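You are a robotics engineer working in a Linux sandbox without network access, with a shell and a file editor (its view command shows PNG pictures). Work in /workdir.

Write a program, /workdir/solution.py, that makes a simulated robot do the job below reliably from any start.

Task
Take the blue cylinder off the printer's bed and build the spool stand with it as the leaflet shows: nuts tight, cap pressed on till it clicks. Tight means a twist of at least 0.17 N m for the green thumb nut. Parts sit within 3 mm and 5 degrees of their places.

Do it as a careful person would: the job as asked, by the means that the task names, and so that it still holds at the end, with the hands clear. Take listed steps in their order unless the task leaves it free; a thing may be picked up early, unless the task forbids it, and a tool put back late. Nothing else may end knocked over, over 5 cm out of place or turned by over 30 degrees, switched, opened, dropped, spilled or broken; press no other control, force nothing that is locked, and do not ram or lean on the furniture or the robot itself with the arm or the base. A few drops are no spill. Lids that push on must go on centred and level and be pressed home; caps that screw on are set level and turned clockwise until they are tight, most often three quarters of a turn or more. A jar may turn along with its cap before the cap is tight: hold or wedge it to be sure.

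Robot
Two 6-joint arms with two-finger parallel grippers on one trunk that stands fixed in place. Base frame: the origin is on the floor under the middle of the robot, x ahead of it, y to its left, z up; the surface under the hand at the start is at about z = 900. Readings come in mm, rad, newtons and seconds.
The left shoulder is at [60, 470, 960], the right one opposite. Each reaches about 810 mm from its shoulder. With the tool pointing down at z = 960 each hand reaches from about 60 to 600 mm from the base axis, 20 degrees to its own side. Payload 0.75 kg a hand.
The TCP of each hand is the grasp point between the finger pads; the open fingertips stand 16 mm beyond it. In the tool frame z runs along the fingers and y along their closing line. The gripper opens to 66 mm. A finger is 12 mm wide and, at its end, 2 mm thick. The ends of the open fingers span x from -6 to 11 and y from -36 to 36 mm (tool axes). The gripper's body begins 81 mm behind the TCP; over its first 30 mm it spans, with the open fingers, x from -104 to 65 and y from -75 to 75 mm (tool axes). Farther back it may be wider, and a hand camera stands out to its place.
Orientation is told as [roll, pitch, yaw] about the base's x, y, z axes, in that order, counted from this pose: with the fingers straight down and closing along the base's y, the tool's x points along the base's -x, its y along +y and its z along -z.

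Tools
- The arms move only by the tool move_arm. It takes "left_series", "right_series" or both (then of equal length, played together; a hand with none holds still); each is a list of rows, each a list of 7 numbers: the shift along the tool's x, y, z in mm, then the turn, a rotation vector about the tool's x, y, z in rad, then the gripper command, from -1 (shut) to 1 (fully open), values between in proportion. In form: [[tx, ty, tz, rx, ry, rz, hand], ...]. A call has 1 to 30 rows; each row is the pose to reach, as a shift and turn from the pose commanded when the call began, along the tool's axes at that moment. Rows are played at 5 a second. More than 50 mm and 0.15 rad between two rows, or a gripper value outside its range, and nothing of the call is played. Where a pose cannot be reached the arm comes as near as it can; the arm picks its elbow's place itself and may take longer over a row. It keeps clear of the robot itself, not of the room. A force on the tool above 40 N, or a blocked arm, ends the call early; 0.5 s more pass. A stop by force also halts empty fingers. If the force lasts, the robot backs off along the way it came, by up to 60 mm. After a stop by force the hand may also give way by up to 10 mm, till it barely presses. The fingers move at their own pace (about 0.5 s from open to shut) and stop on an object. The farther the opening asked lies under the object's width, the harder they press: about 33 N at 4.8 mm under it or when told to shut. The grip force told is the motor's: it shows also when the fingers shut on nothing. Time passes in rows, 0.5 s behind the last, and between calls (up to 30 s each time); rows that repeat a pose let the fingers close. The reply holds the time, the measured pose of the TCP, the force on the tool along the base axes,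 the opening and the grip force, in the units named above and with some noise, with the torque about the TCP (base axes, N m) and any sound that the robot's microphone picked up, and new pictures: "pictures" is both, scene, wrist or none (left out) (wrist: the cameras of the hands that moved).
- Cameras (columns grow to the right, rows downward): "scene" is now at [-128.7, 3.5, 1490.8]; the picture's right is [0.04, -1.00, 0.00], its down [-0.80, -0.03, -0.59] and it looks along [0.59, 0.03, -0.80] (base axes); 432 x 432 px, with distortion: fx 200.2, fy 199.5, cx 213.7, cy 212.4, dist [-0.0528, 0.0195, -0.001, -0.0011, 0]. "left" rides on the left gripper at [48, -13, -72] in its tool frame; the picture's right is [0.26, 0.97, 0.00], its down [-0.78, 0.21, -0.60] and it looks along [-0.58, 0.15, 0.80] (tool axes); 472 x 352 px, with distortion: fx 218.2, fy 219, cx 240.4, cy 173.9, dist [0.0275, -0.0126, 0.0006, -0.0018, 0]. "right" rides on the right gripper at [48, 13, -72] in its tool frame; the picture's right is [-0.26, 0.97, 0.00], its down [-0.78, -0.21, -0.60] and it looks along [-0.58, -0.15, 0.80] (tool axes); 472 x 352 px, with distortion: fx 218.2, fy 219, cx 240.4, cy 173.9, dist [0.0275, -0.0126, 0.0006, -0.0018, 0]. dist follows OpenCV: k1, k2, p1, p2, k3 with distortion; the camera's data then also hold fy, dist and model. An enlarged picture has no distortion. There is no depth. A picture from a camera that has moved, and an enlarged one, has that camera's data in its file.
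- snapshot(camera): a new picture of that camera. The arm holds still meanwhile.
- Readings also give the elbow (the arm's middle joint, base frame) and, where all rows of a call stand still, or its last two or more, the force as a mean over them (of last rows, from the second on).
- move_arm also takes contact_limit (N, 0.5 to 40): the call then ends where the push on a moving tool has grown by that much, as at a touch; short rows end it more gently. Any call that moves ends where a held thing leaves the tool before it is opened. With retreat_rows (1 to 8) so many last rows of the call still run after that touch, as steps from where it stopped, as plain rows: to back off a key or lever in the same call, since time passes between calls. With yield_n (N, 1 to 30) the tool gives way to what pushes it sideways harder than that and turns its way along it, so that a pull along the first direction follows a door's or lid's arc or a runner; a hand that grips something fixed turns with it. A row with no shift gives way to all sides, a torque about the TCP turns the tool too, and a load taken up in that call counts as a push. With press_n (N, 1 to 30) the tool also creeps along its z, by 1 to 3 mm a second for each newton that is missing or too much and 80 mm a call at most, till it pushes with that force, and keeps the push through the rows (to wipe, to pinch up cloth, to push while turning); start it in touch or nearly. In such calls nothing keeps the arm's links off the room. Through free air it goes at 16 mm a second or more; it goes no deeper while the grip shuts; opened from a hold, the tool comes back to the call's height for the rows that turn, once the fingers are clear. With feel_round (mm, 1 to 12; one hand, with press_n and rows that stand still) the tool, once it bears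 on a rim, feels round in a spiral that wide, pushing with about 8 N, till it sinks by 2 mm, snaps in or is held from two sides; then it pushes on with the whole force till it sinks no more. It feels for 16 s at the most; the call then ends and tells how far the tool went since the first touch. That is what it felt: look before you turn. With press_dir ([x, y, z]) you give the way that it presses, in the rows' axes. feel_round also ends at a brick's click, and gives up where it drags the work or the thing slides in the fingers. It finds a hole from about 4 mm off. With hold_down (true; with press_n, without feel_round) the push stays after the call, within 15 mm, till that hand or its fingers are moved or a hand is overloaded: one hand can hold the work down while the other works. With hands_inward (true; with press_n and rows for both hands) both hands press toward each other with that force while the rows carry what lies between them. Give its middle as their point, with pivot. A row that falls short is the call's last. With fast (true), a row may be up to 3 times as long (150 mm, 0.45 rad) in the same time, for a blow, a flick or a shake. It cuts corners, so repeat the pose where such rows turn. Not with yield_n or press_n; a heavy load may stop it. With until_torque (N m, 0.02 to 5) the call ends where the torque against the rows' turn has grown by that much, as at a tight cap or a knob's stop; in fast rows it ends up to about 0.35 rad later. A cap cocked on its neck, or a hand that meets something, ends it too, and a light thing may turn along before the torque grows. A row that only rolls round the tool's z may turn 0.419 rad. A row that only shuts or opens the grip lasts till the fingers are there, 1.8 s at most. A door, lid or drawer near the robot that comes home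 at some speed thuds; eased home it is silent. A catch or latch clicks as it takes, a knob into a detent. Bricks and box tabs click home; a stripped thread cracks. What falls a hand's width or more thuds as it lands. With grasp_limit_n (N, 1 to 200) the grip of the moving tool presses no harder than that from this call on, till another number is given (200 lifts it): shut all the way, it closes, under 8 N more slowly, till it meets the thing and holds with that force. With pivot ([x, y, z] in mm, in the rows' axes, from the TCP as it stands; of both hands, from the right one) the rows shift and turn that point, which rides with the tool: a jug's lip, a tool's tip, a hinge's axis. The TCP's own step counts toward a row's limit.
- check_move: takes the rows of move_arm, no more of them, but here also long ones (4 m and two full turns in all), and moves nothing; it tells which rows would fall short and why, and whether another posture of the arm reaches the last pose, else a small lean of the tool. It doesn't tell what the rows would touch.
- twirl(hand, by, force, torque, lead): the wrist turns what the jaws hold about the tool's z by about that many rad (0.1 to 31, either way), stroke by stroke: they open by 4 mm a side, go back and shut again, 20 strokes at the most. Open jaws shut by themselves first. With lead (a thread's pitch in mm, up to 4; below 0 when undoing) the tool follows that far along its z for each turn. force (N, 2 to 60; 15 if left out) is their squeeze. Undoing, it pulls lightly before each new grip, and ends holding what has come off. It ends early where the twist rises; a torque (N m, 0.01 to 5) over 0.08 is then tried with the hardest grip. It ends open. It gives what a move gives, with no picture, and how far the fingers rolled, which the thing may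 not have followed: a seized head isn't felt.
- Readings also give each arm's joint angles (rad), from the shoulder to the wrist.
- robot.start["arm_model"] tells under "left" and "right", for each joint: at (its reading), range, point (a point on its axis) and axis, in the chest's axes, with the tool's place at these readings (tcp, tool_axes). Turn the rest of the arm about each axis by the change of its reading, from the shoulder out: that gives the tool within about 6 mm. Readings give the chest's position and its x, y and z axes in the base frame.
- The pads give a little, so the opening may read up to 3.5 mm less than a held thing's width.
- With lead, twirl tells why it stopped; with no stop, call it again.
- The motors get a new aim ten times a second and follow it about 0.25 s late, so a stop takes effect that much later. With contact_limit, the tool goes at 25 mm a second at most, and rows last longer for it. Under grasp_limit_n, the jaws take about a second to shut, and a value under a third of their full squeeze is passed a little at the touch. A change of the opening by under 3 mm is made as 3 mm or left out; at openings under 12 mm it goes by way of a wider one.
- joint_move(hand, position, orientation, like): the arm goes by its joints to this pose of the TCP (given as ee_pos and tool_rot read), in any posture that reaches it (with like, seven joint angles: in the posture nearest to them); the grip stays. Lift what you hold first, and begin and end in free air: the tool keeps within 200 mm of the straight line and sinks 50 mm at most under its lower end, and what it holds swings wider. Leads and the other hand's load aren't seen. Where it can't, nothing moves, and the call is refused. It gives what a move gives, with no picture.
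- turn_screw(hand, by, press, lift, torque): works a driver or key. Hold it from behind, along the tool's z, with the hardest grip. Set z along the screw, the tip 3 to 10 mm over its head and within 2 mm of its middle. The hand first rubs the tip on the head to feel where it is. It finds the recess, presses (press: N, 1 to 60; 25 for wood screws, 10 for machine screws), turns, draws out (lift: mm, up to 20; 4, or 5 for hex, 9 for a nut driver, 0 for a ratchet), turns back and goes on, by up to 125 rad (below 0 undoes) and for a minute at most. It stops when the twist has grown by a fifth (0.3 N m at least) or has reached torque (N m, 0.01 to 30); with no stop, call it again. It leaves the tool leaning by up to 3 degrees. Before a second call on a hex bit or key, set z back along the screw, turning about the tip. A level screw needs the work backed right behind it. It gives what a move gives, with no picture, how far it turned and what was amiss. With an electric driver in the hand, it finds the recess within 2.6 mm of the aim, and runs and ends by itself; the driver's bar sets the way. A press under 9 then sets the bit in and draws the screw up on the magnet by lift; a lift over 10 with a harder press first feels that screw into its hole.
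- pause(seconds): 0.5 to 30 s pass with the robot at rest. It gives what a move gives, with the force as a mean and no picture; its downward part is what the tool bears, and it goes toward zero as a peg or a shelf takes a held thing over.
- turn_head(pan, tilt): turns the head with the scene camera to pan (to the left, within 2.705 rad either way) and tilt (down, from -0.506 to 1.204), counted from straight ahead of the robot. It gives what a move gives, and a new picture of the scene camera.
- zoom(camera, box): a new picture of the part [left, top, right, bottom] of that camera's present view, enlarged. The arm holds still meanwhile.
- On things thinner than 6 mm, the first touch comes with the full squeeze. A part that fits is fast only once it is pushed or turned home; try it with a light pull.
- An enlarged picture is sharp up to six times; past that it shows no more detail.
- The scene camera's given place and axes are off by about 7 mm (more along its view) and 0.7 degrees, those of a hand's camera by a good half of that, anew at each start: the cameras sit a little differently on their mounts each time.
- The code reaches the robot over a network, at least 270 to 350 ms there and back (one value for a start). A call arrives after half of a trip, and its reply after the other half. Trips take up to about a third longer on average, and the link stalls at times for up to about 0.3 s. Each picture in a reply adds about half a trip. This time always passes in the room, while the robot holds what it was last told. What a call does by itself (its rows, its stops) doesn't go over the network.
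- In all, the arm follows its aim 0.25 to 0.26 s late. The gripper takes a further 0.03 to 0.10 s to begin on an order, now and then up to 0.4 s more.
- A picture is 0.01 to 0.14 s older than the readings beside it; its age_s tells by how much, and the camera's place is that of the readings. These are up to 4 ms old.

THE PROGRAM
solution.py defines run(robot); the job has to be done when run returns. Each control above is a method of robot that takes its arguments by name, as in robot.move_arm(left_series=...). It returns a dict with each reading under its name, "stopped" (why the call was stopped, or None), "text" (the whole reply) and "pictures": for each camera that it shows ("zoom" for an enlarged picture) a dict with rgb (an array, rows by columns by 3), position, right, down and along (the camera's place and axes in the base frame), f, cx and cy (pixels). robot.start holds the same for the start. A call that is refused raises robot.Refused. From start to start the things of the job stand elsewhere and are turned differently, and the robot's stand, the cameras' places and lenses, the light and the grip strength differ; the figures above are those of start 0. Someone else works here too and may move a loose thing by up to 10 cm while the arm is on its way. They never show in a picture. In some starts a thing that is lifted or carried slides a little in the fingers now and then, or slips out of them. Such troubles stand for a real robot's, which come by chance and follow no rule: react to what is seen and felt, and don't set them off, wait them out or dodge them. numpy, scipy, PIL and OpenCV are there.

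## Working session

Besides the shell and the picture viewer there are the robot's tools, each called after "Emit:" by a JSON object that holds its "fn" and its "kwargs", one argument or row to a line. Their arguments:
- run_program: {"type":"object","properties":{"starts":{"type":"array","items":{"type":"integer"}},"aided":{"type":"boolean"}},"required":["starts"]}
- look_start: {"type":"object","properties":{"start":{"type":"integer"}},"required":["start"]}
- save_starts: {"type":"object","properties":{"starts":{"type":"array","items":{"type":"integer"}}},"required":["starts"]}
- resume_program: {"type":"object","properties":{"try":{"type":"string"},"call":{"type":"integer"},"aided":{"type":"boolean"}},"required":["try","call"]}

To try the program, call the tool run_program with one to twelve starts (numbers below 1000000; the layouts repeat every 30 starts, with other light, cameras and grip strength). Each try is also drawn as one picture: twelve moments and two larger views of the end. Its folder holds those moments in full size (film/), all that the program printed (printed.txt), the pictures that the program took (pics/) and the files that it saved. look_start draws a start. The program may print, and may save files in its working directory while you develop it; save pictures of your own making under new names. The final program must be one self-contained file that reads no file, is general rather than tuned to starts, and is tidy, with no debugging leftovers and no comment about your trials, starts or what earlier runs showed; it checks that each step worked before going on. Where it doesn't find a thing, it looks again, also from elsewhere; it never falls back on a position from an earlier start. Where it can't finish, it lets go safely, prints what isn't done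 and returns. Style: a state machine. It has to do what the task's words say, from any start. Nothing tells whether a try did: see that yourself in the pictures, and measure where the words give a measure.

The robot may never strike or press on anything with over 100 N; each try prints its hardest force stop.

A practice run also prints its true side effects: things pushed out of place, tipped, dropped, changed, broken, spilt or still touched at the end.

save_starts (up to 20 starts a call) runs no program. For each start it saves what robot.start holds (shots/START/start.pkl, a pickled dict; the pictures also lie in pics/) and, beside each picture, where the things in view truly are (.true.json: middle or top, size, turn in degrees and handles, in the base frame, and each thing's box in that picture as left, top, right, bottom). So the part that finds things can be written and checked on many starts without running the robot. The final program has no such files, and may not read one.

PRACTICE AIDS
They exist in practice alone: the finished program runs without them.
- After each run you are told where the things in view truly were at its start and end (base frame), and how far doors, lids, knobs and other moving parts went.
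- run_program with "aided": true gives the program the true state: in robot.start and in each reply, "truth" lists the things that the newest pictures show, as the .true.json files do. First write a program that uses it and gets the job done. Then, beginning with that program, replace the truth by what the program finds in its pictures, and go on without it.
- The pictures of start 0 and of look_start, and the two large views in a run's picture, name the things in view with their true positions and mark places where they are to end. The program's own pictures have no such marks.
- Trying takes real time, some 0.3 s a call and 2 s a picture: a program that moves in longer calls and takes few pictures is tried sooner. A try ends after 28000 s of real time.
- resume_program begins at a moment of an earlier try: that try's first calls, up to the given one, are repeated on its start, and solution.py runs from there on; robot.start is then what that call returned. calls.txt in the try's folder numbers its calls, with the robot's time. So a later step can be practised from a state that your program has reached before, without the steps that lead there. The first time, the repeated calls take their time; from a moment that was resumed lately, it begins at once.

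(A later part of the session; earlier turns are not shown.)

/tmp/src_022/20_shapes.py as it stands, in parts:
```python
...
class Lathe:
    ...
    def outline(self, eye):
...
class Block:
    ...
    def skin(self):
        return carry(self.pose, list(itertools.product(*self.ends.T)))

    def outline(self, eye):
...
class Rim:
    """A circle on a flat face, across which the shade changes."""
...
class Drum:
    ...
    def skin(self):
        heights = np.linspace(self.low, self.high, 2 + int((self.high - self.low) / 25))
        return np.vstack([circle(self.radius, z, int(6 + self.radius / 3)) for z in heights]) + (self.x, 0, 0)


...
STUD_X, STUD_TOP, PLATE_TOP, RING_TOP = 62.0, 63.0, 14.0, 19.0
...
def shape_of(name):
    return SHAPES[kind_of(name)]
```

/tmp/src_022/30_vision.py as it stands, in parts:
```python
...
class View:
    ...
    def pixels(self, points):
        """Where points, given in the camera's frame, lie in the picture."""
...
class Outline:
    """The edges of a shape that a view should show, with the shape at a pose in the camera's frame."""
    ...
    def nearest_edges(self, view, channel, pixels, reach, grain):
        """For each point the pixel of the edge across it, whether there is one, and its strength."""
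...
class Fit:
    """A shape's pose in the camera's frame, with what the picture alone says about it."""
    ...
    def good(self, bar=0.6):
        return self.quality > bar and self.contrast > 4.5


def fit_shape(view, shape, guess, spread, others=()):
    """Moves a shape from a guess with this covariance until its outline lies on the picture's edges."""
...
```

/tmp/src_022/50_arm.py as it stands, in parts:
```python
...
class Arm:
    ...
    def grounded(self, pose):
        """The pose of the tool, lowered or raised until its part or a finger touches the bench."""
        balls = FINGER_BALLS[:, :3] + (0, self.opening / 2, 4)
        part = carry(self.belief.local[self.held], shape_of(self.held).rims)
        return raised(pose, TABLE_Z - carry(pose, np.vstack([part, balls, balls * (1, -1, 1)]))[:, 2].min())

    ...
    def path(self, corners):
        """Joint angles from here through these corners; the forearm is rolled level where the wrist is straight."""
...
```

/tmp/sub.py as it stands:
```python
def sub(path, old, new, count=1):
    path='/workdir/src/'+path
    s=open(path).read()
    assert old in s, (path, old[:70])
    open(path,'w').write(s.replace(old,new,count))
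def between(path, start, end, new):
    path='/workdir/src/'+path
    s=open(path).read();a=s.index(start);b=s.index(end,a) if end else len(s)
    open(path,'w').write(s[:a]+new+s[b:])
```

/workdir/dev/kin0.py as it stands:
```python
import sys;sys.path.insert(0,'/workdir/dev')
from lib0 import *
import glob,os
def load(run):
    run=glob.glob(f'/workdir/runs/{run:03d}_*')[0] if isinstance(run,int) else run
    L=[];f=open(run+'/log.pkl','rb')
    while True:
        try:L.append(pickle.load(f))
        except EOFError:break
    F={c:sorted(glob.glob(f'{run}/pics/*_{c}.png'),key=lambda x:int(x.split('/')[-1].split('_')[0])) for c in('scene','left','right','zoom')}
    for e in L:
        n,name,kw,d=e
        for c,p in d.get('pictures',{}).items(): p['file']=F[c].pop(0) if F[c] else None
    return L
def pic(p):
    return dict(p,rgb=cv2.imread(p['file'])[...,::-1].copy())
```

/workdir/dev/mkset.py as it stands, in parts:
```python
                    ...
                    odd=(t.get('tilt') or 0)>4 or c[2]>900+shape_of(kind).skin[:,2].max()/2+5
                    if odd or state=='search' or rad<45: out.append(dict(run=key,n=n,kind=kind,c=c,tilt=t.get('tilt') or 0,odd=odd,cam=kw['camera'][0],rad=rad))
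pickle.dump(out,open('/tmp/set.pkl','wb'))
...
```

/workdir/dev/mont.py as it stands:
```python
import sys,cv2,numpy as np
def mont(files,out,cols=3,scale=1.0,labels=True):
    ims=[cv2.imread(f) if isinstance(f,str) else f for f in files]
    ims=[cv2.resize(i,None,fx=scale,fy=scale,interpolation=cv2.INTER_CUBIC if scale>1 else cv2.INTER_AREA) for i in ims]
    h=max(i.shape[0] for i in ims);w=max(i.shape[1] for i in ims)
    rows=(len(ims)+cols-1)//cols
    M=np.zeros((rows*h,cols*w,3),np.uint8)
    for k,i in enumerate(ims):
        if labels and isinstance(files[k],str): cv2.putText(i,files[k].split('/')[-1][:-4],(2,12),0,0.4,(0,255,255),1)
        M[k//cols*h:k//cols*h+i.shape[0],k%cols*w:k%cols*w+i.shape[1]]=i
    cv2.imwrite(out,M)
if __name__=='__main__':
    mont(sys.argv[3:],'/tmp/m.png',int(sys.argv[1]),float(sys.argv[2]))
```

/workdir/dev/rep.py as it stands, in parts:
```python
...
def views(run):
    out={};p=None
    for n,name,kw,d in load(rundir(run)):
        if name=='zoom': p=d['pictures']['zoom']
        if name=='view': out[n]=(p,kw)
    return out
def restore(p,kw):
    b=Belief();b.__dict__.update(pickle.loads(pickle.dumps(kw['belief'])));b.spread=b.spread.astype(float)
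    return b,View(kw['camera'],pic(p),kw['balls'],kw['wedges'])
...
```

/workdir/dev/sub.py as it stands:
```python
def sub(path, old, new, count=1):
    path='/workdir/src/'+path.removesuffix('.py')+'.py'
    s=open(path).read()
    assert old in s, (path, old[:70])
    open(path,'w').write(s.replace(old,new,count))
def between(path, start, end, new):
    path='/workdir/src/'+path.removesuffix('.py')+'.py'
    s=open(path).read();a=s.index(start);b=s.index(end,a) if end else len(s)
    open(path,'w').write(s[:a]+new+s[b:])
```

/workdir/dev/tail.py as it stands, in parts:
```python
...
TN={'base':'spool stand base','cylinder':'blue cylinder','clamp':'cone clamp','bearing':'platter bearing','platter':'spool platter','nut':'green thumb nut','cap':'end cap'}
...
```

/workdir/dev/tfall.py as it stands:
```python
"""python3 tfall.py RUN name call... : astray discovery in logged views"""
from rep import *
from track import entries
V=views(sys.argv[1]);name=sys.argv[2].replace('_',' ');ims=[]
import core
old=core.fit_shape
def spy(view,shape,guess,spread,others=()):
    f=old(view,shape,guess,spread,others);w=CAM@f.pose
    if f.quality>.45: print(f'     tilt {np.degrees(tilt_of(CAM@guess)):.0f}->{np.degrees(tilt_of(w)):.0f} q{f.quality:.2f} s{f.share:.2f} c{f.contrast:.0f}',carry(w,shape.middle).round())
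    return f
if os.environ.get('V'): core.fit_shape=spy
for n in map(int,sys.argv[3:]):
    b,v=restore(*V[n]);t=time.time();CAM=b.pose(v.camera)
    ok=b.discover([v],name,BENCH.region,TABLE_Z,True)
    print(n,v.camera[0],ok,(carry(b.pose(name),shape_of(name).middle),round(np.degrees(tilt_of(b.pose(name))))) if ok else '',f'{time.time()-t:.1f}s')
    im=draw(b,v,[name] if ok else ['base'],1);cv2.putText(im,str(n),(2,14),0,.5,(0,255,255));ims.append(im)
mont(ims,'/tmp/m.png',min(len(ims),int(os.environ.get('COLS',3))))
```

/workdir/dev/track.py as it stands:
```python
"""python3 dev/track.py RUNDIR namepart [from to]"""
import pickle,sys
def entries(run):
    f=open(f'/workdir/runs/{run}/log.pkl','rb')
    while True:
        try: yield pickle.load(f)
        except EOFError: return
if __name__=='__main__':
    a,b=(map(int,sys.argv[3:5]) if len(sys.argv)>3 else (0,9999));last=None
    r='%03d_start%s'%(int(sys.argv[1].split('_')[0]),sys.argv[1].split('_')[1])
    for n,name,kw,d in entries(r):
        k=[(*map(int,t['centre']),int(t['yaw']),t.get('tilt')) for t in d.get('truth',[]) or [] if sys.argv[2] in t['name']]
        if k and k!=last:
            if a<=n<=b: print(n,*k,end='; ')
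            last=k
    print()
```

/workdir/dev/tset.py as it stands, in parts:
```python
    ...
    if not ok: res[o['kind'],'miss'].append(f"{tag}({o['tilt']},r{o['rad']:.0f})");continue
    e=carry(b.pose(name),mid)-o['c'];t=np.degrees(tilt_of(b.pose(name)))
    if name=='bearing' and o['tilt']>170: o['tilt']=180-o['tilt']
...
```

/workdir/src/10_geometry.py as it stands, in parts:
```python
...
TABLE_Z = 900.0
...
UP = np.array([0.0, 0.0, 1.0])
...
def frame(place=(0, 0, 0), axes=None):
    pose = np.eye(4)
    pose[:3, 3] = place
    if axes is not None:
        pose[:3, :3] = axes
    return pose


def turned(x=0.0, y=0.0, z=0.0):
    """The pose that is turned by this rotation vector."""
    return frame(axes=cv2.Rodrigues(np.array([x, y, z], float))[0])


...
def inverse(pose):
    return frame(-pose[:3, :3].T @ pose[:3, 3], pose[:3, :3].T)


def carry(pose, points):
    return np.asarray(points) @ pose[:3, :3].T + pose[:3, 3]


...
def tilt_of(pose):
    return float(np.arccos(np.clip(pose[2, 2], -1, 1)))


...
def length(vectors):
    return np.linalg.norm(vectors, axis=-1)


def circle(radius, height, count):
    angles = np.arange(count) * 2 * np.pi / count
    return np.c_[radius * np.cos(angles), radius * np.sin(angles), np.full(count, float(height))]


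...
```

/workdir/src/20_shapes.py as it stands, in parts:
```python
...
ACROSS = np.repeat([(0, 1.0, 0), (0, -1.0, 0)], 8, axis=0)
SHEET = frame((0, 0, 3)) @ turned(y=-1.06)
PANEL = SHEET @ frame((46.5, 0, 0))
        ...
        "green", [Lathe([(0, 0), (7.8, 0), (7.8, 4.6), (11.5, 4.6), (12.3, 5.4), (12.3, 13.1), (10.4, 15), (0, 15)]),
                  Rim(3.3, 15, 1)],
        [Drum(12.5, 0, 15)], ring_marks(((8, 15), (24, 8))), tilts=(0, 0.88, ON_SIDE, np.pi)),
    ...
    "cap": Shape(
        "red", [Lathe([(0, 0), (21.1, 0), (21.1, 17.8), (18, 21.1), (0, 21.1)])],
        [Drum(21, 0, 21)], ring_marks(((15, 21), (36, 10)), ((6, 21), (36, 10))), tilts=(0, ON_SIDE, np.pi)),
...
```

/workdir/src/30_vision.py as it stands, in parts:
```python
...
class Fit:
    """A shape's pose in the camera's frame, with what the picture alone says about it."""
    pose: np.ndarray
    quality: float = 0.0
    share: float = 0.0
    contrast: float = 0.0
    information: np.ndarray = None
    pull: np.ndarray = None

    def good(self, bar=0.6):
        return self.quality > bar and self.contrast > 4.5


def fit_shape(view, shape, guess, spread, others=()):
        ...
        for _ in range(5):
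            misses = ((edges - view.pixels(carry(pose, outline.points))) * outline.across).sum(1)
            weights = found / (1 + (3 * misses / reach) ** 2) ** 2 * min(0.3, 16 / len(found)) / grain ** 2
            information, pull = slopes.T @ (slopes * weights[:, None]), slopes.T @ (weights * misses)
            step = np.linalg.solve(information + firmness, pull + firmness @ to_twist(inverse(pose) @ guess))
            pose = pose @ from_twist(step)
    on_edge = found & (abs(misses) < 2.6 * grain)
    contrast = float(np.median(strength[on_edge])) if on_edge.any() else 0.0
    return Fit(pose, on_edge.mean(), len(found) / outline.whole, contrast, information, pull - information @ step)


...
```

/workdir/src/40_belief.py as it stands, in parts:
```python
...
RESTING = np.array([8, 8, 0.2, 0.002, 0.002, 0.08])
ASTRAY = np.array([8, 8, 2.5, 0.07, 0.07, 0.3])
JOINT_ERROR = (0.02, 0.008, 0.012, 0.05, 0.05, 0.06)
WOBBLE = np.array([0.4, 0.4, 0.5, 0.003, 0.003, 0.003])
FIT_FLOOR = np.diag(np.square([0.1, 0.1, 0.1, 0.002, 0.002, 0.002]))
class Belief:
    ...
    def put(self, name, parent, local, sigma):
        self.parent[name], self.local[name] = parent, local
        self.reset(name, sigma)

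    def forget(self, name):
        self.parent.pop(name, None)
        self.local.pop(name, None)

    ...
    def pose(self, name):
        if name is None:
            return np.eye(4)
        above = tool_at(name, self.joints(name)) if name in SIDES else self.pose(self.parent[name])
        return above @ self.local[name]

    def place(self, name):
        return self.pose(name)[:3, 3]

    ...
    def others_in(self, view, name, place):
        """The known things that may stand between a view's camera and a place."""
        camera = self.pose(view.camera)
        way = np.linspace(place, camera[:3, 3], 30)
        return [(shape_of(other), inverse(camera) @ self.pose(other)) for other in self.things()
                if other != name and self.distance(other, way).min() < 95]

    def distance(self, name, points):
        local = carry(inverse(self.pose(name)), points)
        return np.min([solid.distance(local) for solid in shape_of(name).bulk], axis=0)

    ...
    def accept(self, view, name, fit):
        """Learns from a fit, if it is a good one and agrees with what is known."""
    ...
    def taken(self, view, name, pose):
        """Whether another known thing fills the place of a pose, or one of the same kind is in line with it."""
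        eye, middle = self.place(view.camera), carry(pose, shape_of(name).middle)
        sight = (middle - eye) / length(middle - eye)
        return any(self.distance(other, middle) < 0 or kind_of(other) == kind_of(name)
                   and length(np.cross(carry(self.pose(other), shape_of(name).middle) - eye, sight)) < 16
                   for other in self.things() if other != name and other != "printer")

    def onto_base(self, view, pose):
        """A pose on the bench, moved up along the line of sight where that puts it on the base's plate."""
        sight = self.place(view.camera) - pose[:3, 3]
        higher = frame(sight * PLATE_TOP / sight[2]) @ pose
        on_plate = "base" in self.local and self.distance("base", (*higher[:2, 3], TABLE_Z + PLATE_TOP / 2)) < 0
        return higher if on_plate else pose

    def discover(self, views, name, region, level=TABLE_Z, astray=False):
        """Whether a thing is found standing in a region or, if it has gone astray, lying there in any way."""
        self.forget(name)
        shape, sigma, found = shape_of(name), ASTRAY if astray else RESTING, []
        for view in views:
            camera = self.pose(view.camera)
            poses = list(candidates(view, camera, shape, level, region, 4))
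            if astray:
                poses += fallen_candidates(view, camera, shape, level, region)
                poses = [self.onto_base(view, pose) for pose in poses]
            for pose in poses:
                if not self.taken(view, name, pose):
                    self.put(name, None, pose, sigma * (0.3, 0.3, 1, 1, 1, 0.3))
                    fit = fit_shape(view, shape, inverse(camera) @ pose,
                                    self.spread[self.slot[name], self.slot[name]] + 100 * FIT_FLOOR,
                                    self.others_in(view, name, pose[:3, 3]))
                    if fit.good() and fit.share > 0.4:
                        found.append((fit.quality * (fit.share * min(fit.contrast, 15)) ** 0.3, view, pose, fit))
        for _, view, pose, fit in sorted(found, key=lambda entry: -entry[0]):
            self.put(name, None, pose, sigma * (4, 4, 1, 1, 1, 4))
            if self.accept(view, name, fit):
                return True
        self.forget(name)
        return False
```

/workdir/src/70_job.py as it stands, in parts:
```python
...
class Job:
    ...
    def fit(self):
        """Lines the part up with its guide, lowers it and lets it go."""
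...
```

```bash
cd /workdir && cat dev/rep.py dev/core.py dev/zz.py dev/sub.py dev/tplan.py dev/st.py; ls /tmp/set.pkl; ls runs | tail -30
```

```text
"""python3 rep.py RUN call[:name,name] ... -> /tmp/m.png ; prior in magenta, fit in cyan"""
from core import *
def rundir(r): return r if r.startswith('/') else glob.glob(f'/workdir/runs/{int(r.split("_")[0]):03d}_start'+(r.split('_')[1] if '_' in r else '*'))[0]
def views(run):
    out={};p=None
    for n,name,kw,d in load(rundir(run)):
        if name=='zoom': p=d['pictures']['zoom']
        if name=='view': out[n]=(p,kw)
    return out
def restore(p,kw):
    b=Belief();b.__dict__.update(pickle.loads(pickle.dumps(kw['belief'])));b.spread=b.spread.astype(float)
    return b,View(kw['camera'],pic(p),kw['balls'],kw['wedges'])
def dots(im,v,b,n,pose,col,sc):
    o=Outline(v,shape_of(n),pose,b.others_in(v,n,b.place(n)))
    for x,y in ((o.pixels+.5)*sc-.5).round().astype(int): im[y:y+1+(sc>1),x:x+1+(sc>1)]=col
if __name__=='__main__':
    import os
    sc=float(os.environ.get('SC',1.3));V=views(sys.argv[1]);ims=[]
    for a in sys.argv[2:]:
        n,*names=a.split(':');b,v=restore(*V[int(n)])
        im=cv2.resize(v.rgb[...,::-1],None,fx=sc,fy=sc,interpolation=cv2.INTER_CUBIC)
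        for m in (names[0].replace('_',' ').split(',') if names else []):
            dots(im,v,b,m,b.relative(m,v.camera)[0],(255,0,255),sc)
            f=b.match(v,m);dots(im,v,b,m,f.pose,(255,255,0),sc)
            print(n,m,b.accept(v,m,f),round(f.quality,2),round(f.share,2),round(f.contrast,1),b.place(m))
        cv2.putText(im,n,(2,14),0,.5,(0,255,255));ims.append(im)
    mont(ims,'/tmp/m.png',min(len(ims),int(os.environ.get('COLS',2))))
import glob,pickle,json,sys,time,os
for _f in sorted(glob.glob('/workdir/src/*.py')): exec(compile(open(_f).read(),_f,'exec'))
from kin0 import load,pic
from mont import mont
np.set_printoptions(precision=1,suppress=True,linewidth=200)
TN={'base':'spool stand base','cylinder':'blue cylinder','clamp':'cone clamp','bearing':'platter bearing','platter':'spool platter','nut':'green thumb nut','cap':'end cap','leaflet':'spool stand leaflet','printer':'open glue pot'}
def given(p): return frame(p['position'],Rotation.from_matrix(np.array([p['right'],p['down'],p['along']]).T).as_matrix())
def draw(b,v,names=None,sc=2):
    im=cv2.resize(v.rgb[...,::-1],None,fx=sc,fy=sc,interpolation=cv2.INTER_CUBIC)
    for n in names or b.things():
        o=Outline(v,shape_of(n),b.relative(n,v.camera)[0],b.others_in(v,n,b.place(n)))
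        for x,y in ((o.pixels+.5)*sc-.5).astype(int): im[y:y+2,x:x+2]=(255,255,0)
    return im
"""python3 zz.py RUN:call ... -> /tmp/m.png"""
import sys,cv2,numpy as np,os
from kin0 import load
ims=[];C={};W=int(os.environ.get('W',400))
for a in sys.argv[1:]:
    r,cs=a.split(':');run='/workdir/runs/%03d_start%s'%(int(r.split('_')[0]),r.split('_')[1])
    L=C.setdefault(run,None) or load(run);C[run]=L
    for c in map(int,cs.split(',')):
        e=[e for e in L if e[0]==c and e[1]=='zoom'][0]
        im=cv2.imread(e[3]['pictures']['zoom']['file'])
        im=cv2.resize(im,(W,int(W*im.shape[0]/im.shape[1])),interpolation=cv2.INTER_AREA)
        cv2.putText(im,f'{r}:{c}',(5,16),0,.5,(0,255,255),1);ims.append(im)
h=max(i.shape[0] for i in ims);ims=[np.pad(i,((0,h-i.shape[0]),(0,0),(0,0))) for i in ims]
cols=min(len(ims),int(os.environ.get('COLS',3)))
while len(ims)%cols: ims.append(ims[0]*0)
cv2.imwrite('/tmp/m.png',np.vstack([np.hstack(ims[i:i+cols]) for i in range(0,len(ims),cols)]))
def sub(path, old, new, count=1):
    path='/workdir/src/'+path.removesuffix('.py')+'.py'
    s=open(path).read()
    assert old in s, (path, old[:70])
    open(path,'w').write(s.replace(old,new,count))
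def between(path, start, end, new):
    path='/workdir/src/'+path.removesuffix('.py')+'.py'
    s=open(path).read();a=s.index(start);b=s.index(end,a) if end else len(s)
    open(path,'w').write(s[:a]+new+s[b:])
from core import *
class FakeRig: pass
def scene(s):
    tr=json.load(open(f'/workdir/shots/{s}/pics/000_scene.true.json'))['things']
    g=lambda n:[t for t in tr if t['name']==TN[n]]
    r=FakeRig();r.whim=0;b=r.belief=Belief();r.arms={k:FakeRig() for k in SIDES}
    for k,a in r.arms.items(): a.side,a.joints=k,REST[k]
    P=lambda t,z=900:frame((*t['centre'][:2],z))@turned(z=np.radians(t.get('yaw') or 0))
    for n in('base','clamp','bearing','platter','cap'): b.put(n,None,P(g(n)[0]),RESTING)
    b.put('cylinder',None,P(g('cylinder')[0],993),RESTING)
    for k,t in zip('ab',g('nut')): b.put('nut '+k,None,P(t),RESTING)
    if g('leaflet'): b.put('leaflet',None,P(g('leaflet')[0])@turned(z=np.pi/2)@frame((-96.5,-132.5,0)),RESTING)
    b.put('printer',None,frame((*(np.array(g('printer')[0]['centre'][:2])+(115,-277.5)),900)),RESTING)
    return r
def sh(p): return (f"{p.side[0]}{p.cost:.0f}/{np.pi-tilt_of(p.grip):.1f}".replace('0.','.') if p.cost<np.inf else 'NONE')+(f"s{p.sweep:.1f}" if p.sweep else '')
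if __name__=='__main__':
  for s in map(int,sys.argv[1:]) if len(sys.argv)>1 else range(30):
    r=scene(s);b=r.belief;t0=time.time();out=[];nuts=['nut a','nut b']
    for n,seat,top in(('cylinder',(0,0,14),72),('clamp',(0,0,14),138),('nut',(-62,0,52),76),('nut',(62,0,52),76),('bearing',(0,0,64),154),('platter',(0,0,76),154),('cap',(0,0,138),154)):
        T=b.pose('base')@frame(seat)
        p=min(plan_transfer(r,m,b.pose(m),T,top+14-seat[2]) for m in(nuts if n=='nut' else [n]))
        m=p.part or (nuts[0] if n=='nut' else n);b.put(m,'base',frame(seat),RESTING);out.append(sh(p))
        if n=='nut': nuts.remove(m);k=plan_stroke(r,m);h=plan_press(r,OTHER[k.side],'base',HOLDS,postures=[joints_for(k.side,k.tool(b.pose(m),t)) for t in np.linspace(0,k.sweep,7)]);out.append('('+sh(k)+' '+sh(h)+')')
        if n=='cap': out.append('('+sh(min(plan_press(r,k,m,[UP*21],[m,'cylinder']) for k in SIDES))+')')
    print(s,int(time.time()-t0),*out)
from rep import *
class FakeRobot:
    class Refused(Exception): pass
def job_at(run,n,k=0):
    d=[kw for m,name,kw,_ in load(rundir(run)) if name=='state' and m==n][k]
    r=FakeRobot();r.start=dict(d['reply'],pictures={k:dict(p,rgb=np.zeros((432,432,3) if k=='scene' else (352,472,3),np.uint8)) for k,p in d['lenses'].items()})
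    j=Job(r);vars(j.belief).update(d['belief']);vars(j).update(d['plain'])
    for s,v in zip(j.steps,d['steps']): vars(s).update({k:v[k] for k in('part','placed','done')})
    for k,v in d['arms'].items(): vars(j.arms[k]).update(v)
    j.step,j.arm,j.plan,j.uncalibrated=j.steps[d['step']],j.arms[d['arm']],d['plan'] and Plan(**d['plan']),[j.arms[k] for k in d['unc']]
    return j
/tmp/set.pkl
020_start4
020_start5
020_start6
020_start8
020_start9
021_start4
022_start11
022_start15
022_start16
022_start17
022_start18
022_start19
022_start2
022_start22
022_start23
022_start24
022_start4
022_start6
023_start0
023_start1
023_start20
023_start25
023_start26
023_start27
023_start28
023_start29
023_start3
023_start5
023_start7
023_start8
```

```bash
cd /workdir/dev && cp -r ../src /tmp/src_023 && python3 - <<'E'
import pickle,collections
S=pickle.load(open('/tmp/set.pkl','rb'))
d=collections.defaultdict(list)
for o in S:
    if o['odd']: d[o['kind'],o['run'],round(o['tilt'])].append(f"{o['n']}{o['cam']}{o['rad']:.0f}")
for k in sorted(d): print(k,*d[k][:12])
E
```

```text
('bearing', '23_25', 180) 187s26 188s41 190r118 192r125
('cap', '23_1', 180) 331s25 334s39 337r117 339r123 376s25 379s39 382r115 384r123 418s25 421s39 424r118 426r122
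('cap', '23_25', 90) 276s21 283s31 285s31 295r19 299r23 301r34 305l20 307l29 309l16
('cap', '23_29', 180) 331s22 334s42 337l112 339l116 378s25 380s46 382l110 384l117 422s25 424s46 426r105 428r112
('cap', '23_8', 180) 379r8
('clamp', '20_16', 47) 56r91 57s92 64s70 75s100 76s121 78l44 108r90
('clamp', '20_2', 47) 58r111 59s94 67s73 78s104 79s120 81l47 111r99
('clamp', '22_11', 47) 72s68 74s129 77l195 79l203
('clamp', '23_28', 7) 82s79 84s143 89s113 90s134 91s114 97s143 107r96 113l88
('cylinder', '23_3', 16) 49s77 51s77 53s106
('cylinder', '23_8', 97) 51s76 52s132
('nut', '23_0', 0) 117s15 123s21 124s24 125s22 126s24 131s23 134r81 136r83
('nut', '23_27', 0) 149s13 152s21 154l84 156l86
('nut', '23_28', 7) 143s15 173r83 174r22 175s17 176r61 177s26 183s15 189s21 190s25 202r16 206r20 207r62
('nut', '23_29', 0) 101s14 102s15 104s26 106l80 108l82
('nut', '23_3', 0) 137s15 178s15 194s15 224s15 226s20 261s15 263s20 265l81 267l81 268l24 269s17 270l62
('nut', '23_3', 44) 224s16 226s22 229r86 231r89
('nut', '23_3', 69) 279l84
('nut', '23_3', 90) 261s14 263s20 265l86 267l87 268l26 269s17 270l66 271s20 277l84
('nut', '23_3', 180) 137s12 138s12 139s17 143r81 144r22 145s17 146r63 147s17 154r80 156r82 157r28 158s17
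('nut', '23_5', 90) 180s16 182s21 184r91 186r92
('nut', '23_5', 180) 124l71 125l18 126s16 127l65 128s18 135l81 136l20 137s17 138l66 139s18 141l88 142s17
('nut', '23_8', 0) 124s14 125s14 127s24 129l81 131l83
('platter', '23_29', 10) 285s46 286s47 288s86 290l170 292l170
('platter', '23_7', 14) 295s52 298s91 300l175 302l174
('platter', '23_8', 18) 270s53 281s78 282s92 283s76 284s91 285s92 305l86 309l73
```

```bash
cd /workdir/dev && W=300 COLS=4 python3 zz.py 23_1:331,334,337 23_29:334,380,337 23_25:283 23_3:139,143,226 23_5:124,182
```

```text
(no output)
```

View /tmp/m.png

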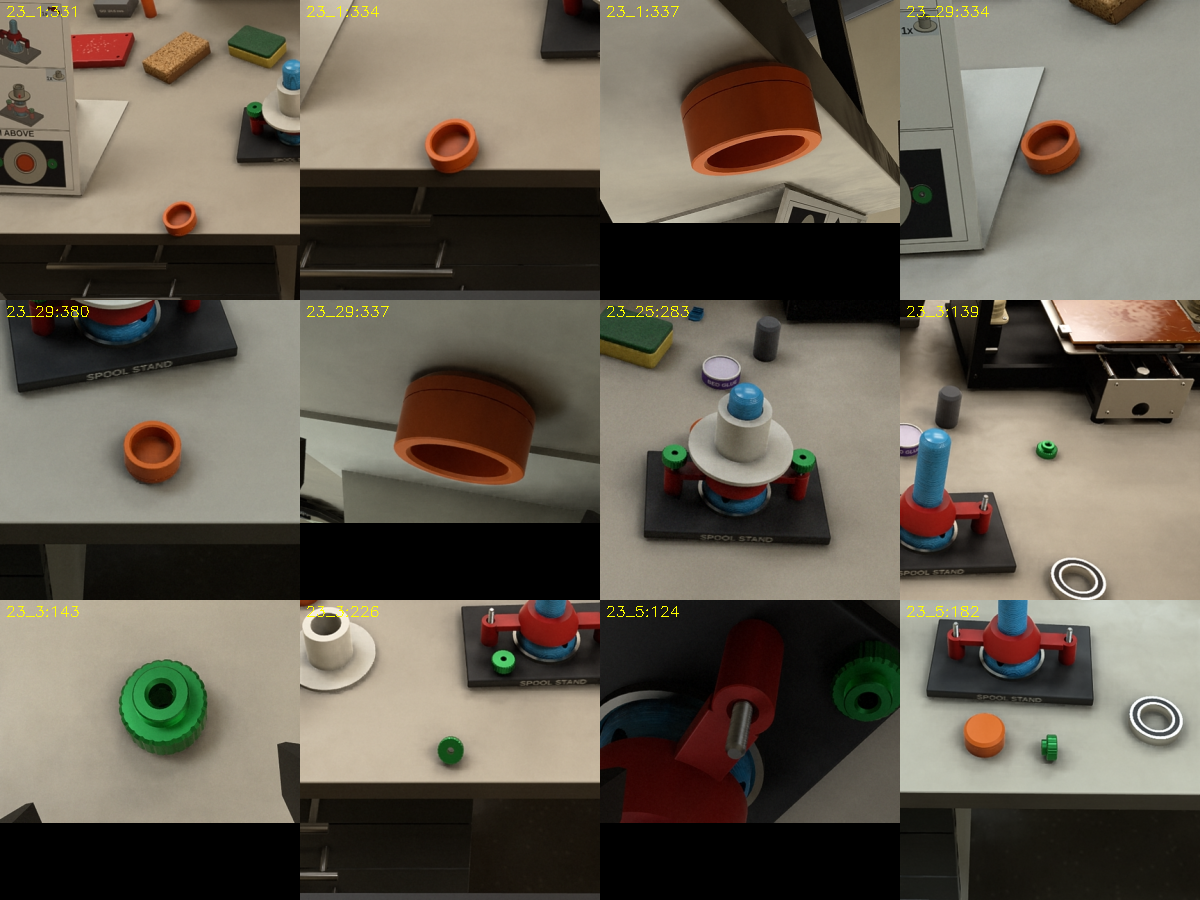

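```bash
cd /workdir && python3 - <<'E'
import sys;sys.path.insert(0,'dev')
from sub import *
sub('20_shapes','''SHEET = frame(''','''UNDERSIDE = turned(x=np.pi)
SHEET = frame(''')
sub('20_shapes','''                  Rim(3.3, 15, 1)],''','''                  Rim(3.3, 15, 1), Rim(3.6, 0, 1, UNDERSIDE), Rim(7.8, 0, -1, UNDERSIDE)],''')
sub('20_shapes','''(18, 21.1), (0, 21.1)])],''','''(18, 21.1), (0, 21.1)]), Rim(15.5, 0, 1, UNDERSIDE)],''')
sub('30_vision','''    contrast: float = 0.0
''','''    contrast: float = 0.0
    support: int = 0
''')
sub('30_vision','''    return Fit(pose, on_edge.mean(), len(found) / outline.whole, contrast, information, pull - information @ step)''','''    return Fit(pose, on_edge.mean(), len(found) / outline.whole, contrast, on_edge.sum() - (~on_edge).sum(),
               information, pull - information @ step)''')
sub('40_belief','''fit.quality * (fit.share * min(fit.contrast, 15)) ** 0.3''','''fit.support * min(fit.contrast, 15) ** 0.3''')
s=open('dev/mkset.py').read()
s=s.replace("odd=odd,","odd=odd,all=[(np.array(u['centre']),u.get('tilt') or 0) for u in truth if u['name']==TN[kind]],")
open('dev/mkset.py','w').write(s)
s=open('dev/tset.py').read()
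s=s.replace("    e=carry(b.pose(name),mid)-o['c']","    o['c'],o['tilt']=min(o['all'],key=lambda u:length(carry(b.pose(name),mid)-u[0]))\n    e=carry(b.pose(name),mid)-o['c']")
open('dev/tset.py','w').write(s)
E
cd dev && python3 mkset.py >/dev/null && (OMP_NUM_THREADS=1 python3 tset.py cap > /tmp/a.txt & OMP_NUM_THREADS=1 python3 tset.py nut > /tmp/b.txt; wait; cat /tmp/a.txt /tmp/b.txt)
```

```text
('cap', 'miss') 4 23_25:307l(90,r29) 23_28:372l(0,r38) 23_8:317l(0,r35) 23_8:379r(180,r8)
('cap', 'ok') 129
('cap', 'wrong') 5 23_1:384r(180>5,5mm,r123) 23_29:337l(180>3,3mm,r112) 23_29:382l(180>3,5mm,r110) 23_29:426r(180>3,4mm,r105) 23_29:428r(180>3,4mm,r112)
0.28s each
('nut', 'miss') 20 20_13:189s(0,r17) 23_0:117s(0,r15) 23_0:126s(0,r24) 23_0:131s(0,r23) 23_28:143s(7,r15) 23_28:173r(7,r83) 23_28:175s(7,r17) 23_28:176r(7,r61) 23_28:177s(7,r26) 23_28:183s(7,r15) 23_28:189s(7,r21) 23_28:190s(7,r25) 23_28:202r(7,r16) 23_28:207r(7,r62) 23_3:199r(180,r82) 23_5:124l(180,r71) 23_5:127l(180,r65) 23_5:149l(180,r85) 23_5:152l(180,r66) 23_7:152s(0,r23)
('nut', 'ok') 172
('nut', 'wrong') 14 23_3:143r(180>3,5mm,r81) 23_3:144r(180>4,5mm,r22) 23_3:146r(180>3,6mm,r63) 23_3:168r(180>3,6mm,r82) 23_3:184r(180>2,6mm,r82) 23_3:200r(180>87,6mm,r22) 23_3:202r(180>5,12mm,r64) 23_3:306s(0>6,50mm,r19) 23_5:125l(180>9,7mm,r18) 23_5:136l(180>3,8mm,r20) 23_5:141l(180>3,6mm,r88) 23_5:142s(180>9,4mm,r17) 23_5:143s(180>10,4mm,r18) 23_5:162l(180>2,5mm,r88)
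0.60s each
```

```bash
cd /workdir/dev && sed -i 's/c{f.contrast:.0f}/c{f.contrast:.0f} n{f.support}/' tfall.py && V=1 python3 tfall.py 23_29 cap 337 382 && V=1 python3 tfall.py 23_3 nut_a 143 146; cat > thyp.py <<'E'
"""python3 thyp.py RUN:call:name:tilt ... draws the best fit with that tilt; green = on edge, red = missed"""
from rep import *
import core
old=core.fit_shape;ims=[];C={}
def spy(view,shape,guess,spread,others=()):
    f=old(view,shape,guess,spread,others);F.append((abs(np.degrees(tilt_of(CAM@guess))-TILT)>8,-f.support if f.quality else 999,len(F),f,others));return f
core.fit_shape=spy
S=pickle.load(open('/tmp/set.pkl','rb'))
for a in sys.argv[1:]:
    run,n,name,TILT=a.split(':');TILT=float(TILT);F=[]
    if run not in C: C[run]=views(run)
    b,v=restore(*C[run][int(n)]);CAM=b.pose(v.camera)
    o=min((o for o in S if o['run']==run and o['n']==int(n)),key=lambda o:abs(o['tilt']-TILT)-o['odd']*8)
    if name=='nut': name=min(('nut a','nut b'),key=lambda k:length(b.place(k)-o['c']) if k in b.local else 30)
    b.discover([v],name,(o['c'][:2]-40,o['c'][:2]+40),TABLE_Z,True)
    im=cv2.resize(v.rgb[...,::-1],None,fx=1,fy=1);sh=shape_of(name)
    c=v.pixels(carry(inverse(CAM),o['c']));r=o['rad']*1.5;sc=150/r
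    im=cv2.warpAffine(im,np.array([[sc,0,150-c[0]*sc],[0,sc,150-c[1]*sc]]),(300,300),flags=cv2.INTER_CUBIC)
    if F:
        *_,f,others=min(F);O=Outline(v,sh,f.pose,others)
        if len(O.points):
            g=np.hypot(.3,.12*v.focal[0]/length(f.pose[:3,3]));e,found,_=O.nearest_edges(v,sh.channel,O.pixels,np.ceil(4*g),g)
            for p,q,k in zip(O.pixels,e,found): cv2.circle(im,tuple(((p-c)*sc+150).round().astype(int)),1,(255,255,0) if k and length(p-q)<2.6*g else (255,0,255),-1)
        print(a,f'q{f.quality:.2f} s{f.share:.2f} c{f.contrast:.0f} n{f.support} tilt{np.degrees(tilt_of(CAM@f.pose)):.0f}',carry(CAM@f.pose,sh.middle)-o['c'])
    else: print(a,'no candidate')
    cv2.putText(im,a,(2,14),0,.5,(0,255,255));ims.append(im)
mont(ims,'/tmp/m.png',min(len(ims),4))
E
python3 thyp.py 23_29:337:cap:180 23_29:382:cap:180 23_3:143:nut:180 23_3:146:nut:180 23_5:141:nut:180 23_5:142:nut:180 23_5:124:nut:180 23_28:173:nut:0
```

```text
     tilt 0->4 q0.82 s1.00 c24 n51 [386. 299. 912.]
     tilt 0->3 q0.77 s1.00 c14 n43 [387. 302. 911.]
     tilt 0->4 q0.82 s1.00 c24 n51 [386. 299. 912.]
     tilt 0->3 q0.84 s1.00 c16 n53 [386. 300. 911.]
     tilt 180->179 q0.71 s0.91 c25 n51 [386. 299. 910.]
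337 l True (array([386.4, 300.3, 911.4]), 3) 1.0s
     tilt 0->3 q0.85 s1.00 c17 n56 [298.  -3. 911.]
     tilt 0->5 q0.69 s1.00 c30 n30 [297.  -1. 912.]
     tilt 0->2 q0.76 s1.00 c15 n42 [299.  -4. 910.]
     tilt 0->8 q0.54 s1.00 c30 n6 [295.   2. 915.]
     tilt 0->3 q0.88 s1.00 c17 n60 [299.  -3. 911.]
     tilt 90->126 q0.57 s1.00 c30 n12 [294.   4. 911.]
     tilt 180->179 q0.71 s1.00 c23 n56 [298.  -3. 909.]
382 l True (array([298.5,  -3. , 910.9]), 3) 0.9s
143 r False  0.2s
146 r False  0.2s
23_29:337:cap:180 q0.71 s0.91 c25 n51 tilt179 [-1.  -3.9 -0. ]
23_29:382:cap:180 q0.71 s1.00 c23 n56 tilt179 [-2.5 -3.9 -1.4]
23_3:143:nut:180 q0.65 s1.00 c22 n44 tilt177 [-4.7  1.7  0.6]
23_3:146:nut:180 q0.60 s1.00 c26 n29 tilt176 [-5.   1.5  1.1]
23_5:141:nut:180 q0.60 s1.00 c9 n31 tilt179 [ 1.2 -4.4  1. ]
23_5:142:nut:180 q0.65 s0.73 c29 n25 tilt9 [ 1.8 -3.5 -1.1]
23_5:124:nut:180 q0.41 s0.88 c11 n-24 tilt179 [ 4.9 -2.5  0.2]
23_28:173:nut:0 q0.55 s0.84 c17 n9 tilt5 [-4.8 -2.5  2.1]
```

View /tmp/m.png

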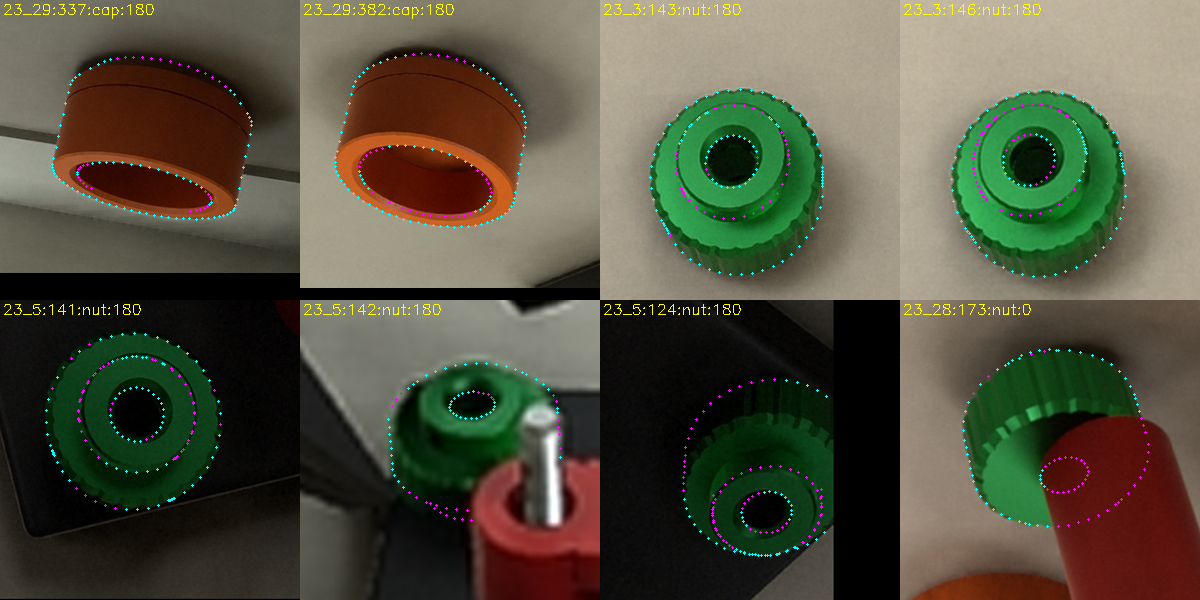

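```bash
cd /workdir && python3 - <<'E'
import sys;sys.path.insert(0,'dev')
from sub import *
sub('20_shapes','''Rim(3.6, 0, 1, UNDERSIDE), Rim(7.8, 0, -1, UNDERSIDE)]''','''Rim(4.5, 0, 1, UNDERSIDE), Rim(3.3, -1.2, 1, UNDERSIDE)]''')
sub('30_vision','''on_edge.sum() - (~on_edge).sum(),''','''np.where(on_edge, 1, -0.5).sum(),''')
sub('30_vision','''support: int = 0''','''support: float = 0.0''')
E
cd dev && (OMP_NUM_THREADS=1 python3 tset.py cap,platter,bearing,cylinder,clamp > /tmp/a.txt & OMP_NUM_THREADS=1 python3 tset.py nut > /tmp/b.txt; wait; cat /tmp/a.txt /tmp/b.txt)
```

```text
('bearing', 'ok') 29
('cap', 'miss') 4 23_25:307l(90,r29) 23_28:372l(0,r38) 23_8:317l(0,r35) 23_8:379r(180,r8)
('cap', 'ok') 133
('cap', 'wrong') 1 23_1:384r(180>5,5mm,r123)
('clamp', 'miss') 7 20_16:56r(47,r91) 20_2:58r(47,r111) 22_11:77l(47,r195) 23_28:84s(7,r143) 23_28:97s(7,r143) 23_28:107r(7,r96) 23_28:113l(7,r88)
('clamp', 'ok') 24
('cylinder', 'ok') 10
('platter', 'miss') 8 23_7:302l(14,r174) 23_8:270s(18,r53) 23_8:281s(18,r78) 23_8:283s(18,r76) 23_8:284s(18,r91) 23_8:285s(18,r92) 23_8:305l(18,r86) 23_8:309l(18,r73)
('platter', 'ok') 38
('platter', 'wrong') 1 23_8:282s(18>17,16mm,r92)
0.34s each
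('nut', 'miss') 20 20_13:189s(0,r17) 23_0:117s(0,r15) 23_0:126s(0,r24) 23_0:131s(0,r23) 23_28:143s(7,r15) 23_28:173r(7,r83) 23_28:175s(7,r17) 23_28:176r(7,r61) 23_28:177s(7,r26) 23_28:183s(7,r15) 23_28:189s(7,r21) 23_28:190s(7,r25) 23_28:202r(7,r16) 23_28:207r(7,r62) 23_5:124l(180,r71) 23_5:127l(180,r65) 23_5:149l(180,r85) 23_5:150l(180,r21) 23_5:152l(180,r66) 23_7:152s(0,r23)
('nut', 'ok') 178
('nut', 'wrong') 8 23_3:145s(180>4,11mm,r17) 23_3:147s(180>55,13mm,r17) 23_3:200r(180>87,6mm,r22) 23_3:306s(0>6,50mm,r19) 23_5:125l(180>9,7mm,r18) 23_5:142s(180>9,4mm,r17) 23_5:143s(180>10,4mm,r18) 23_5:151s(180>9,4mm,r17)
0.66s each
```

```bash
cd /workdir/dev && python3 thyp.py 23_1:384:cap:180 23_1:384:cap:0 23_28:372:cap:0 23_8:317:cap:0 20_13:189:nut:0 23_0:126:nut:0 23_7:152:nut:0 23_3:306:nut:0 23_28:84:clamp:0 22_11:77:clamp:47 23_8:281:platter:0 23_7:302:platter:0
```

```text
23_1:384:cap:180 q0.73 s1.00 c21 n47.5 tilt176 [ 4.7  0.6 -0.2]
23_1:384:cap:0 q0.73 s1.00 c21 n47.5 tilt5 [4.6 0.3 0.4]
23_28:372:cap:0 q0.53 s1.00 c35 n23.0 tilt1 [-6.3 -5.5  1.9]
23_8:317:cap:0 q0.16 s1.00 c24 n-21.0 tilt2 [-19.3  24.8  -2.4]
20_13:189:nut:0 q0.00 s0.00 c0 n0.0 tilt2 [-3.5 -1.8  6.1]
23_0:126:nut:0 q0.82 s0.52 c24 n42.0 tilt2 [ 3.6 -1.1 -6.6]
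23_7:152:nut:0 q0.12 s0.83 c35 n-30.0 tilt2 [ 4.2 13.2  5.3]
23_3:306:nut:0 q0.74 s0.45 c25 n30.5 tilt3 [-5.1  3.9  0.5]
23_28:84:clamp:0 q0.57 s0.82 c30 n121.0 tilt6 [-1.5 -3.9 -1.1]
22_11:77:clamp:47 q0.10 s0.50 c30 n-70.5 tilt46 [-16.8  11.7   5.7]
23_8:281:platter:0 q0.20 s0.85 c21 n-47.5 tilt3 [ 11.2   2.1 -25.7]
23_7:302:platter:0 q0.25 s0.36 c7 n-12.5 tilt9 [-38.2 -22.6 -23.2]
```

View /tmp/m.png

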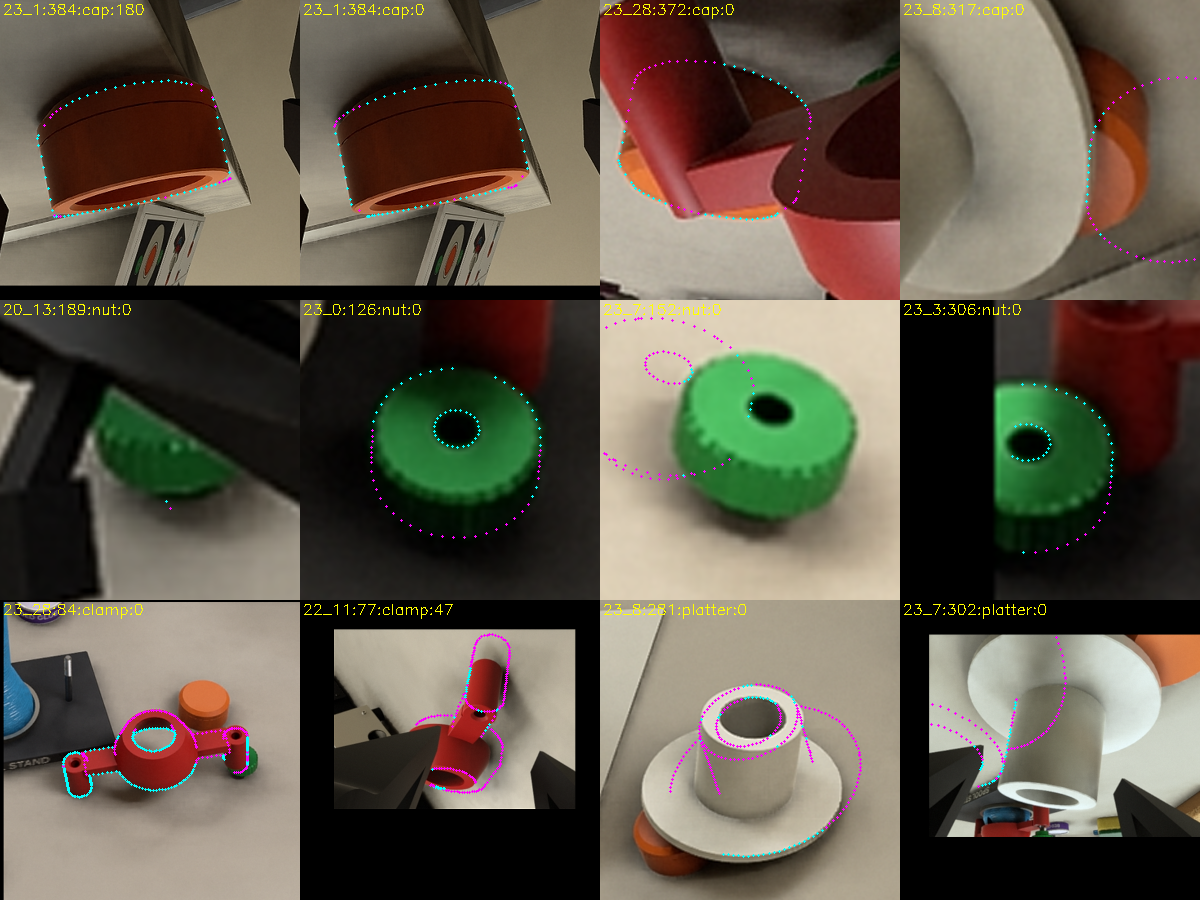

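```bash
cd /workdir && python3 - <<'E'
import sys;sys.path.insert(0,'dev')
from sub import *
between('40_belief','    def onto_base(',None,'''    def grounded(self, view, shape, pose, level):
        """A pose, moved along the line of sight until the shape rests on a level or on the base's plate."""
        sight, lowest = self.place(view.camera) - pose[:3, 3], carry(pose, shape.rims)[:, 2].min()
        lower, higher = (frame(sight * (level + height - lowest) / sight[2]) @ pose for height in (0, PLATE_TOP))
        on_plate = "base" in self.local and self.distance("base", (*higher[:2, 3], TABLE_Z + PLATE_TOP / 2)) < 0
        return higher if on_plate else lower

    def adopt(self, name, guesses, sigma):
        """Whether one of these guesses (view, pose) fits; a thing is put where most of its outline is borne out."""
        found = []
        for view, pose in guesses:
            if not self.taken(view, name, pose):
                self.put(name, None, pose, sigma * (0.3, 0.3, 1, 1, 1, 0.3))
                fit = fit_shape(view, shape_of(name), inverse(self.pose(view.camera)) @ pose,
                                self.spread[self.slot[name], self.slot[name]] + 100 * FIT_FLOOR,
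                                self.others_in(view, name, pose[:3, 3]))
                if fit.good() and fit.share > 0.4:
                    found.append((fit.support * min(fit.contrast, 15) ** 0.3, view, pose, fit))
        for _, view, pose, fit in sorted(found, key=lambda entry: -entry[0]):
            self.put(name, None, pose, sigma * (4, 4, 1, 1, 1, 4))
            if self.accept(view, name, fit):
                return True
        self.forget(name)
        return False

    def discover(self, views, name, region, level=TABLE_Z, astray=False):
        """Whether a thing is found standing in a region or, if it has gone astray, lying or leaning there."""
        shape, hints = shape_of(name), [(view, self.pose(name)) for view in views if name in self.local]
        self.forget(name)

        def guesses(source, *options):
            return [(view, pose) for view in views
                    for pose in source(view, self.pose(view.camera), shape, level, region, *options)]

        upright = guesses(candidates, 4)
        if not astray:
            return self.adopt(name, upright, RESTING)
        top = frame(UP * shape.skin[:, 2].max())
        leaning = ((view, pose @ top @ turned(*lean) @ inverse(top)) for view, pose in upright for lean in LEANING)
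        return any(self.adopt(name, [(view, self.grounded(view, shape, pose, level)) for view, pose in batch], ASTRAY)
                   for batch in (hints + upright + guesses(fallen_candidates), leaning))


''')
sub('40_belief','JOINT_ERROR =','LEANING = circle(0.26, 0, 7)\nJOINT_ERROR =')
E
cd dev && (OMP_NUM_THREADS=1 python3 tset.py cap,platter,bearing,cylinder,clamp > /tmp/a.txt & OMP_NUM_THREADS=1 python3 tset.py nut > /tmp/b.txt; wait; cat /tmp/a.txt /tmp/b.txt)
```

```text
('bearing', 'ok') 29
('cap', 'miss') 4 23_25:307l(90,r29) 23_28:372l(0,r38) 23_8:317l(0,r35) 23_8:379r(180,r8)
('cap', 'ok') 133
('cap', 'wrong') 1 23_1:384r(180>5,5mm,r123)
('clamp', 'miss') 3 20_16:56r(47,r91) 20_2:58r(47,r111) 22_11:77l(47,r195)
('clamp', 'ok') 28
('cylinder', 'ok') 10
('platter', 'miss') 2 23_7:302l(14,r174) 23_8:309l(18,r73)
('platter', 'ok') 44
('platter', 'wrong') 1 23_8:282s(18>17,16mm,r92)
0.46s each
('nut', 'miss') 19 20_13:189s(0,r17) 23_0:117s(0,r15) 23_0:126s(0,r24) 23_0:131s(0,r23) 23_28:143s(7,r15) 23_28:173r(7,r83) 23_28:175s(7,r17) 23_28:176r(7,r61) 23_28:177s(7,r26) 23_28:183s(7,r15) 23_28:189s(7,r21) 23_28:190s(7,r25) 23_28:202r(7,r16) 23_28:207r(7,r62) 23_5:124l(180,r71) 23_5:127l(180,r65) 23_5:149l(180,r85) 23_5:150l(180,r21) 23_5:152l(180,r66)
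('nut', 'ok') 179
('nut', 'wrong') 8 23_3:145s(180>4,11mm,r17) 23_3:147s(180>55,13mm,r17) 23_3:200r(180>87,6mm,r22) 23_3:306s(0>6,50mm,r19) 23_5:125l(180>9,7mm,r18) 23_5:142s(180>9,4mm,r17) 23_5:143s(180>10,4mm,r18) 23_5:151s(180>9,4mm,r17)
0.72s each
```

```bash
cd /workdir/dev && (OMP_NUM_THREADS=1 timeout 500 python3 trelay.py cap 3.1416 2 16 1 29 > /tmp/a.txt & OMP_NUM_THREADS=1 timeout 500 python3 trelay.py cap 1.5708 2 16 1 29 > /tmp/b.txt; OMP_NUM_THREADS=1 timeout 400 python3 trelay.py nut_a 3.1416 2 16 >> /tmp/b.txt; wait; cat /tmp/a.txt /tmp/b.txt)
```

```text
2 31 relay:r4/2.5 relay:r4/2.5 relay:l4/2.5 relay:r4/2.5
16 21 relay:r5/2.5 relay:r5/2.5 relay:r5/2.5 relay:r5/2.5
1 30 relay:l3/2.5 relay:l3/2.5 relay:l3/2.5 relay:l3/2.5
29 26 relay:l4/2.5 relay:l4/2.5 relay:l4/2.5 relay:l4/2.5
2 1 l3/1.6 l3/1.6 r3/2.0 r4/1.6
16 1 l4/2.0 r4/2.0 r7/1.0 r6/1.0
1 1 l3/1.6 l5/2.0 l5/1.6 l4/1.6
29 1 l5/1.6 l3/1.6 l3/1.6 l5/1.6
2 31 relay:r8/2.5 relay:r8/2.5 relay:r8/2.5 relay:r8/2.5
16 35 relay:r9/2.5 relay:r9/2.5 relay:r9/2.5 relay:r9/2.5
```

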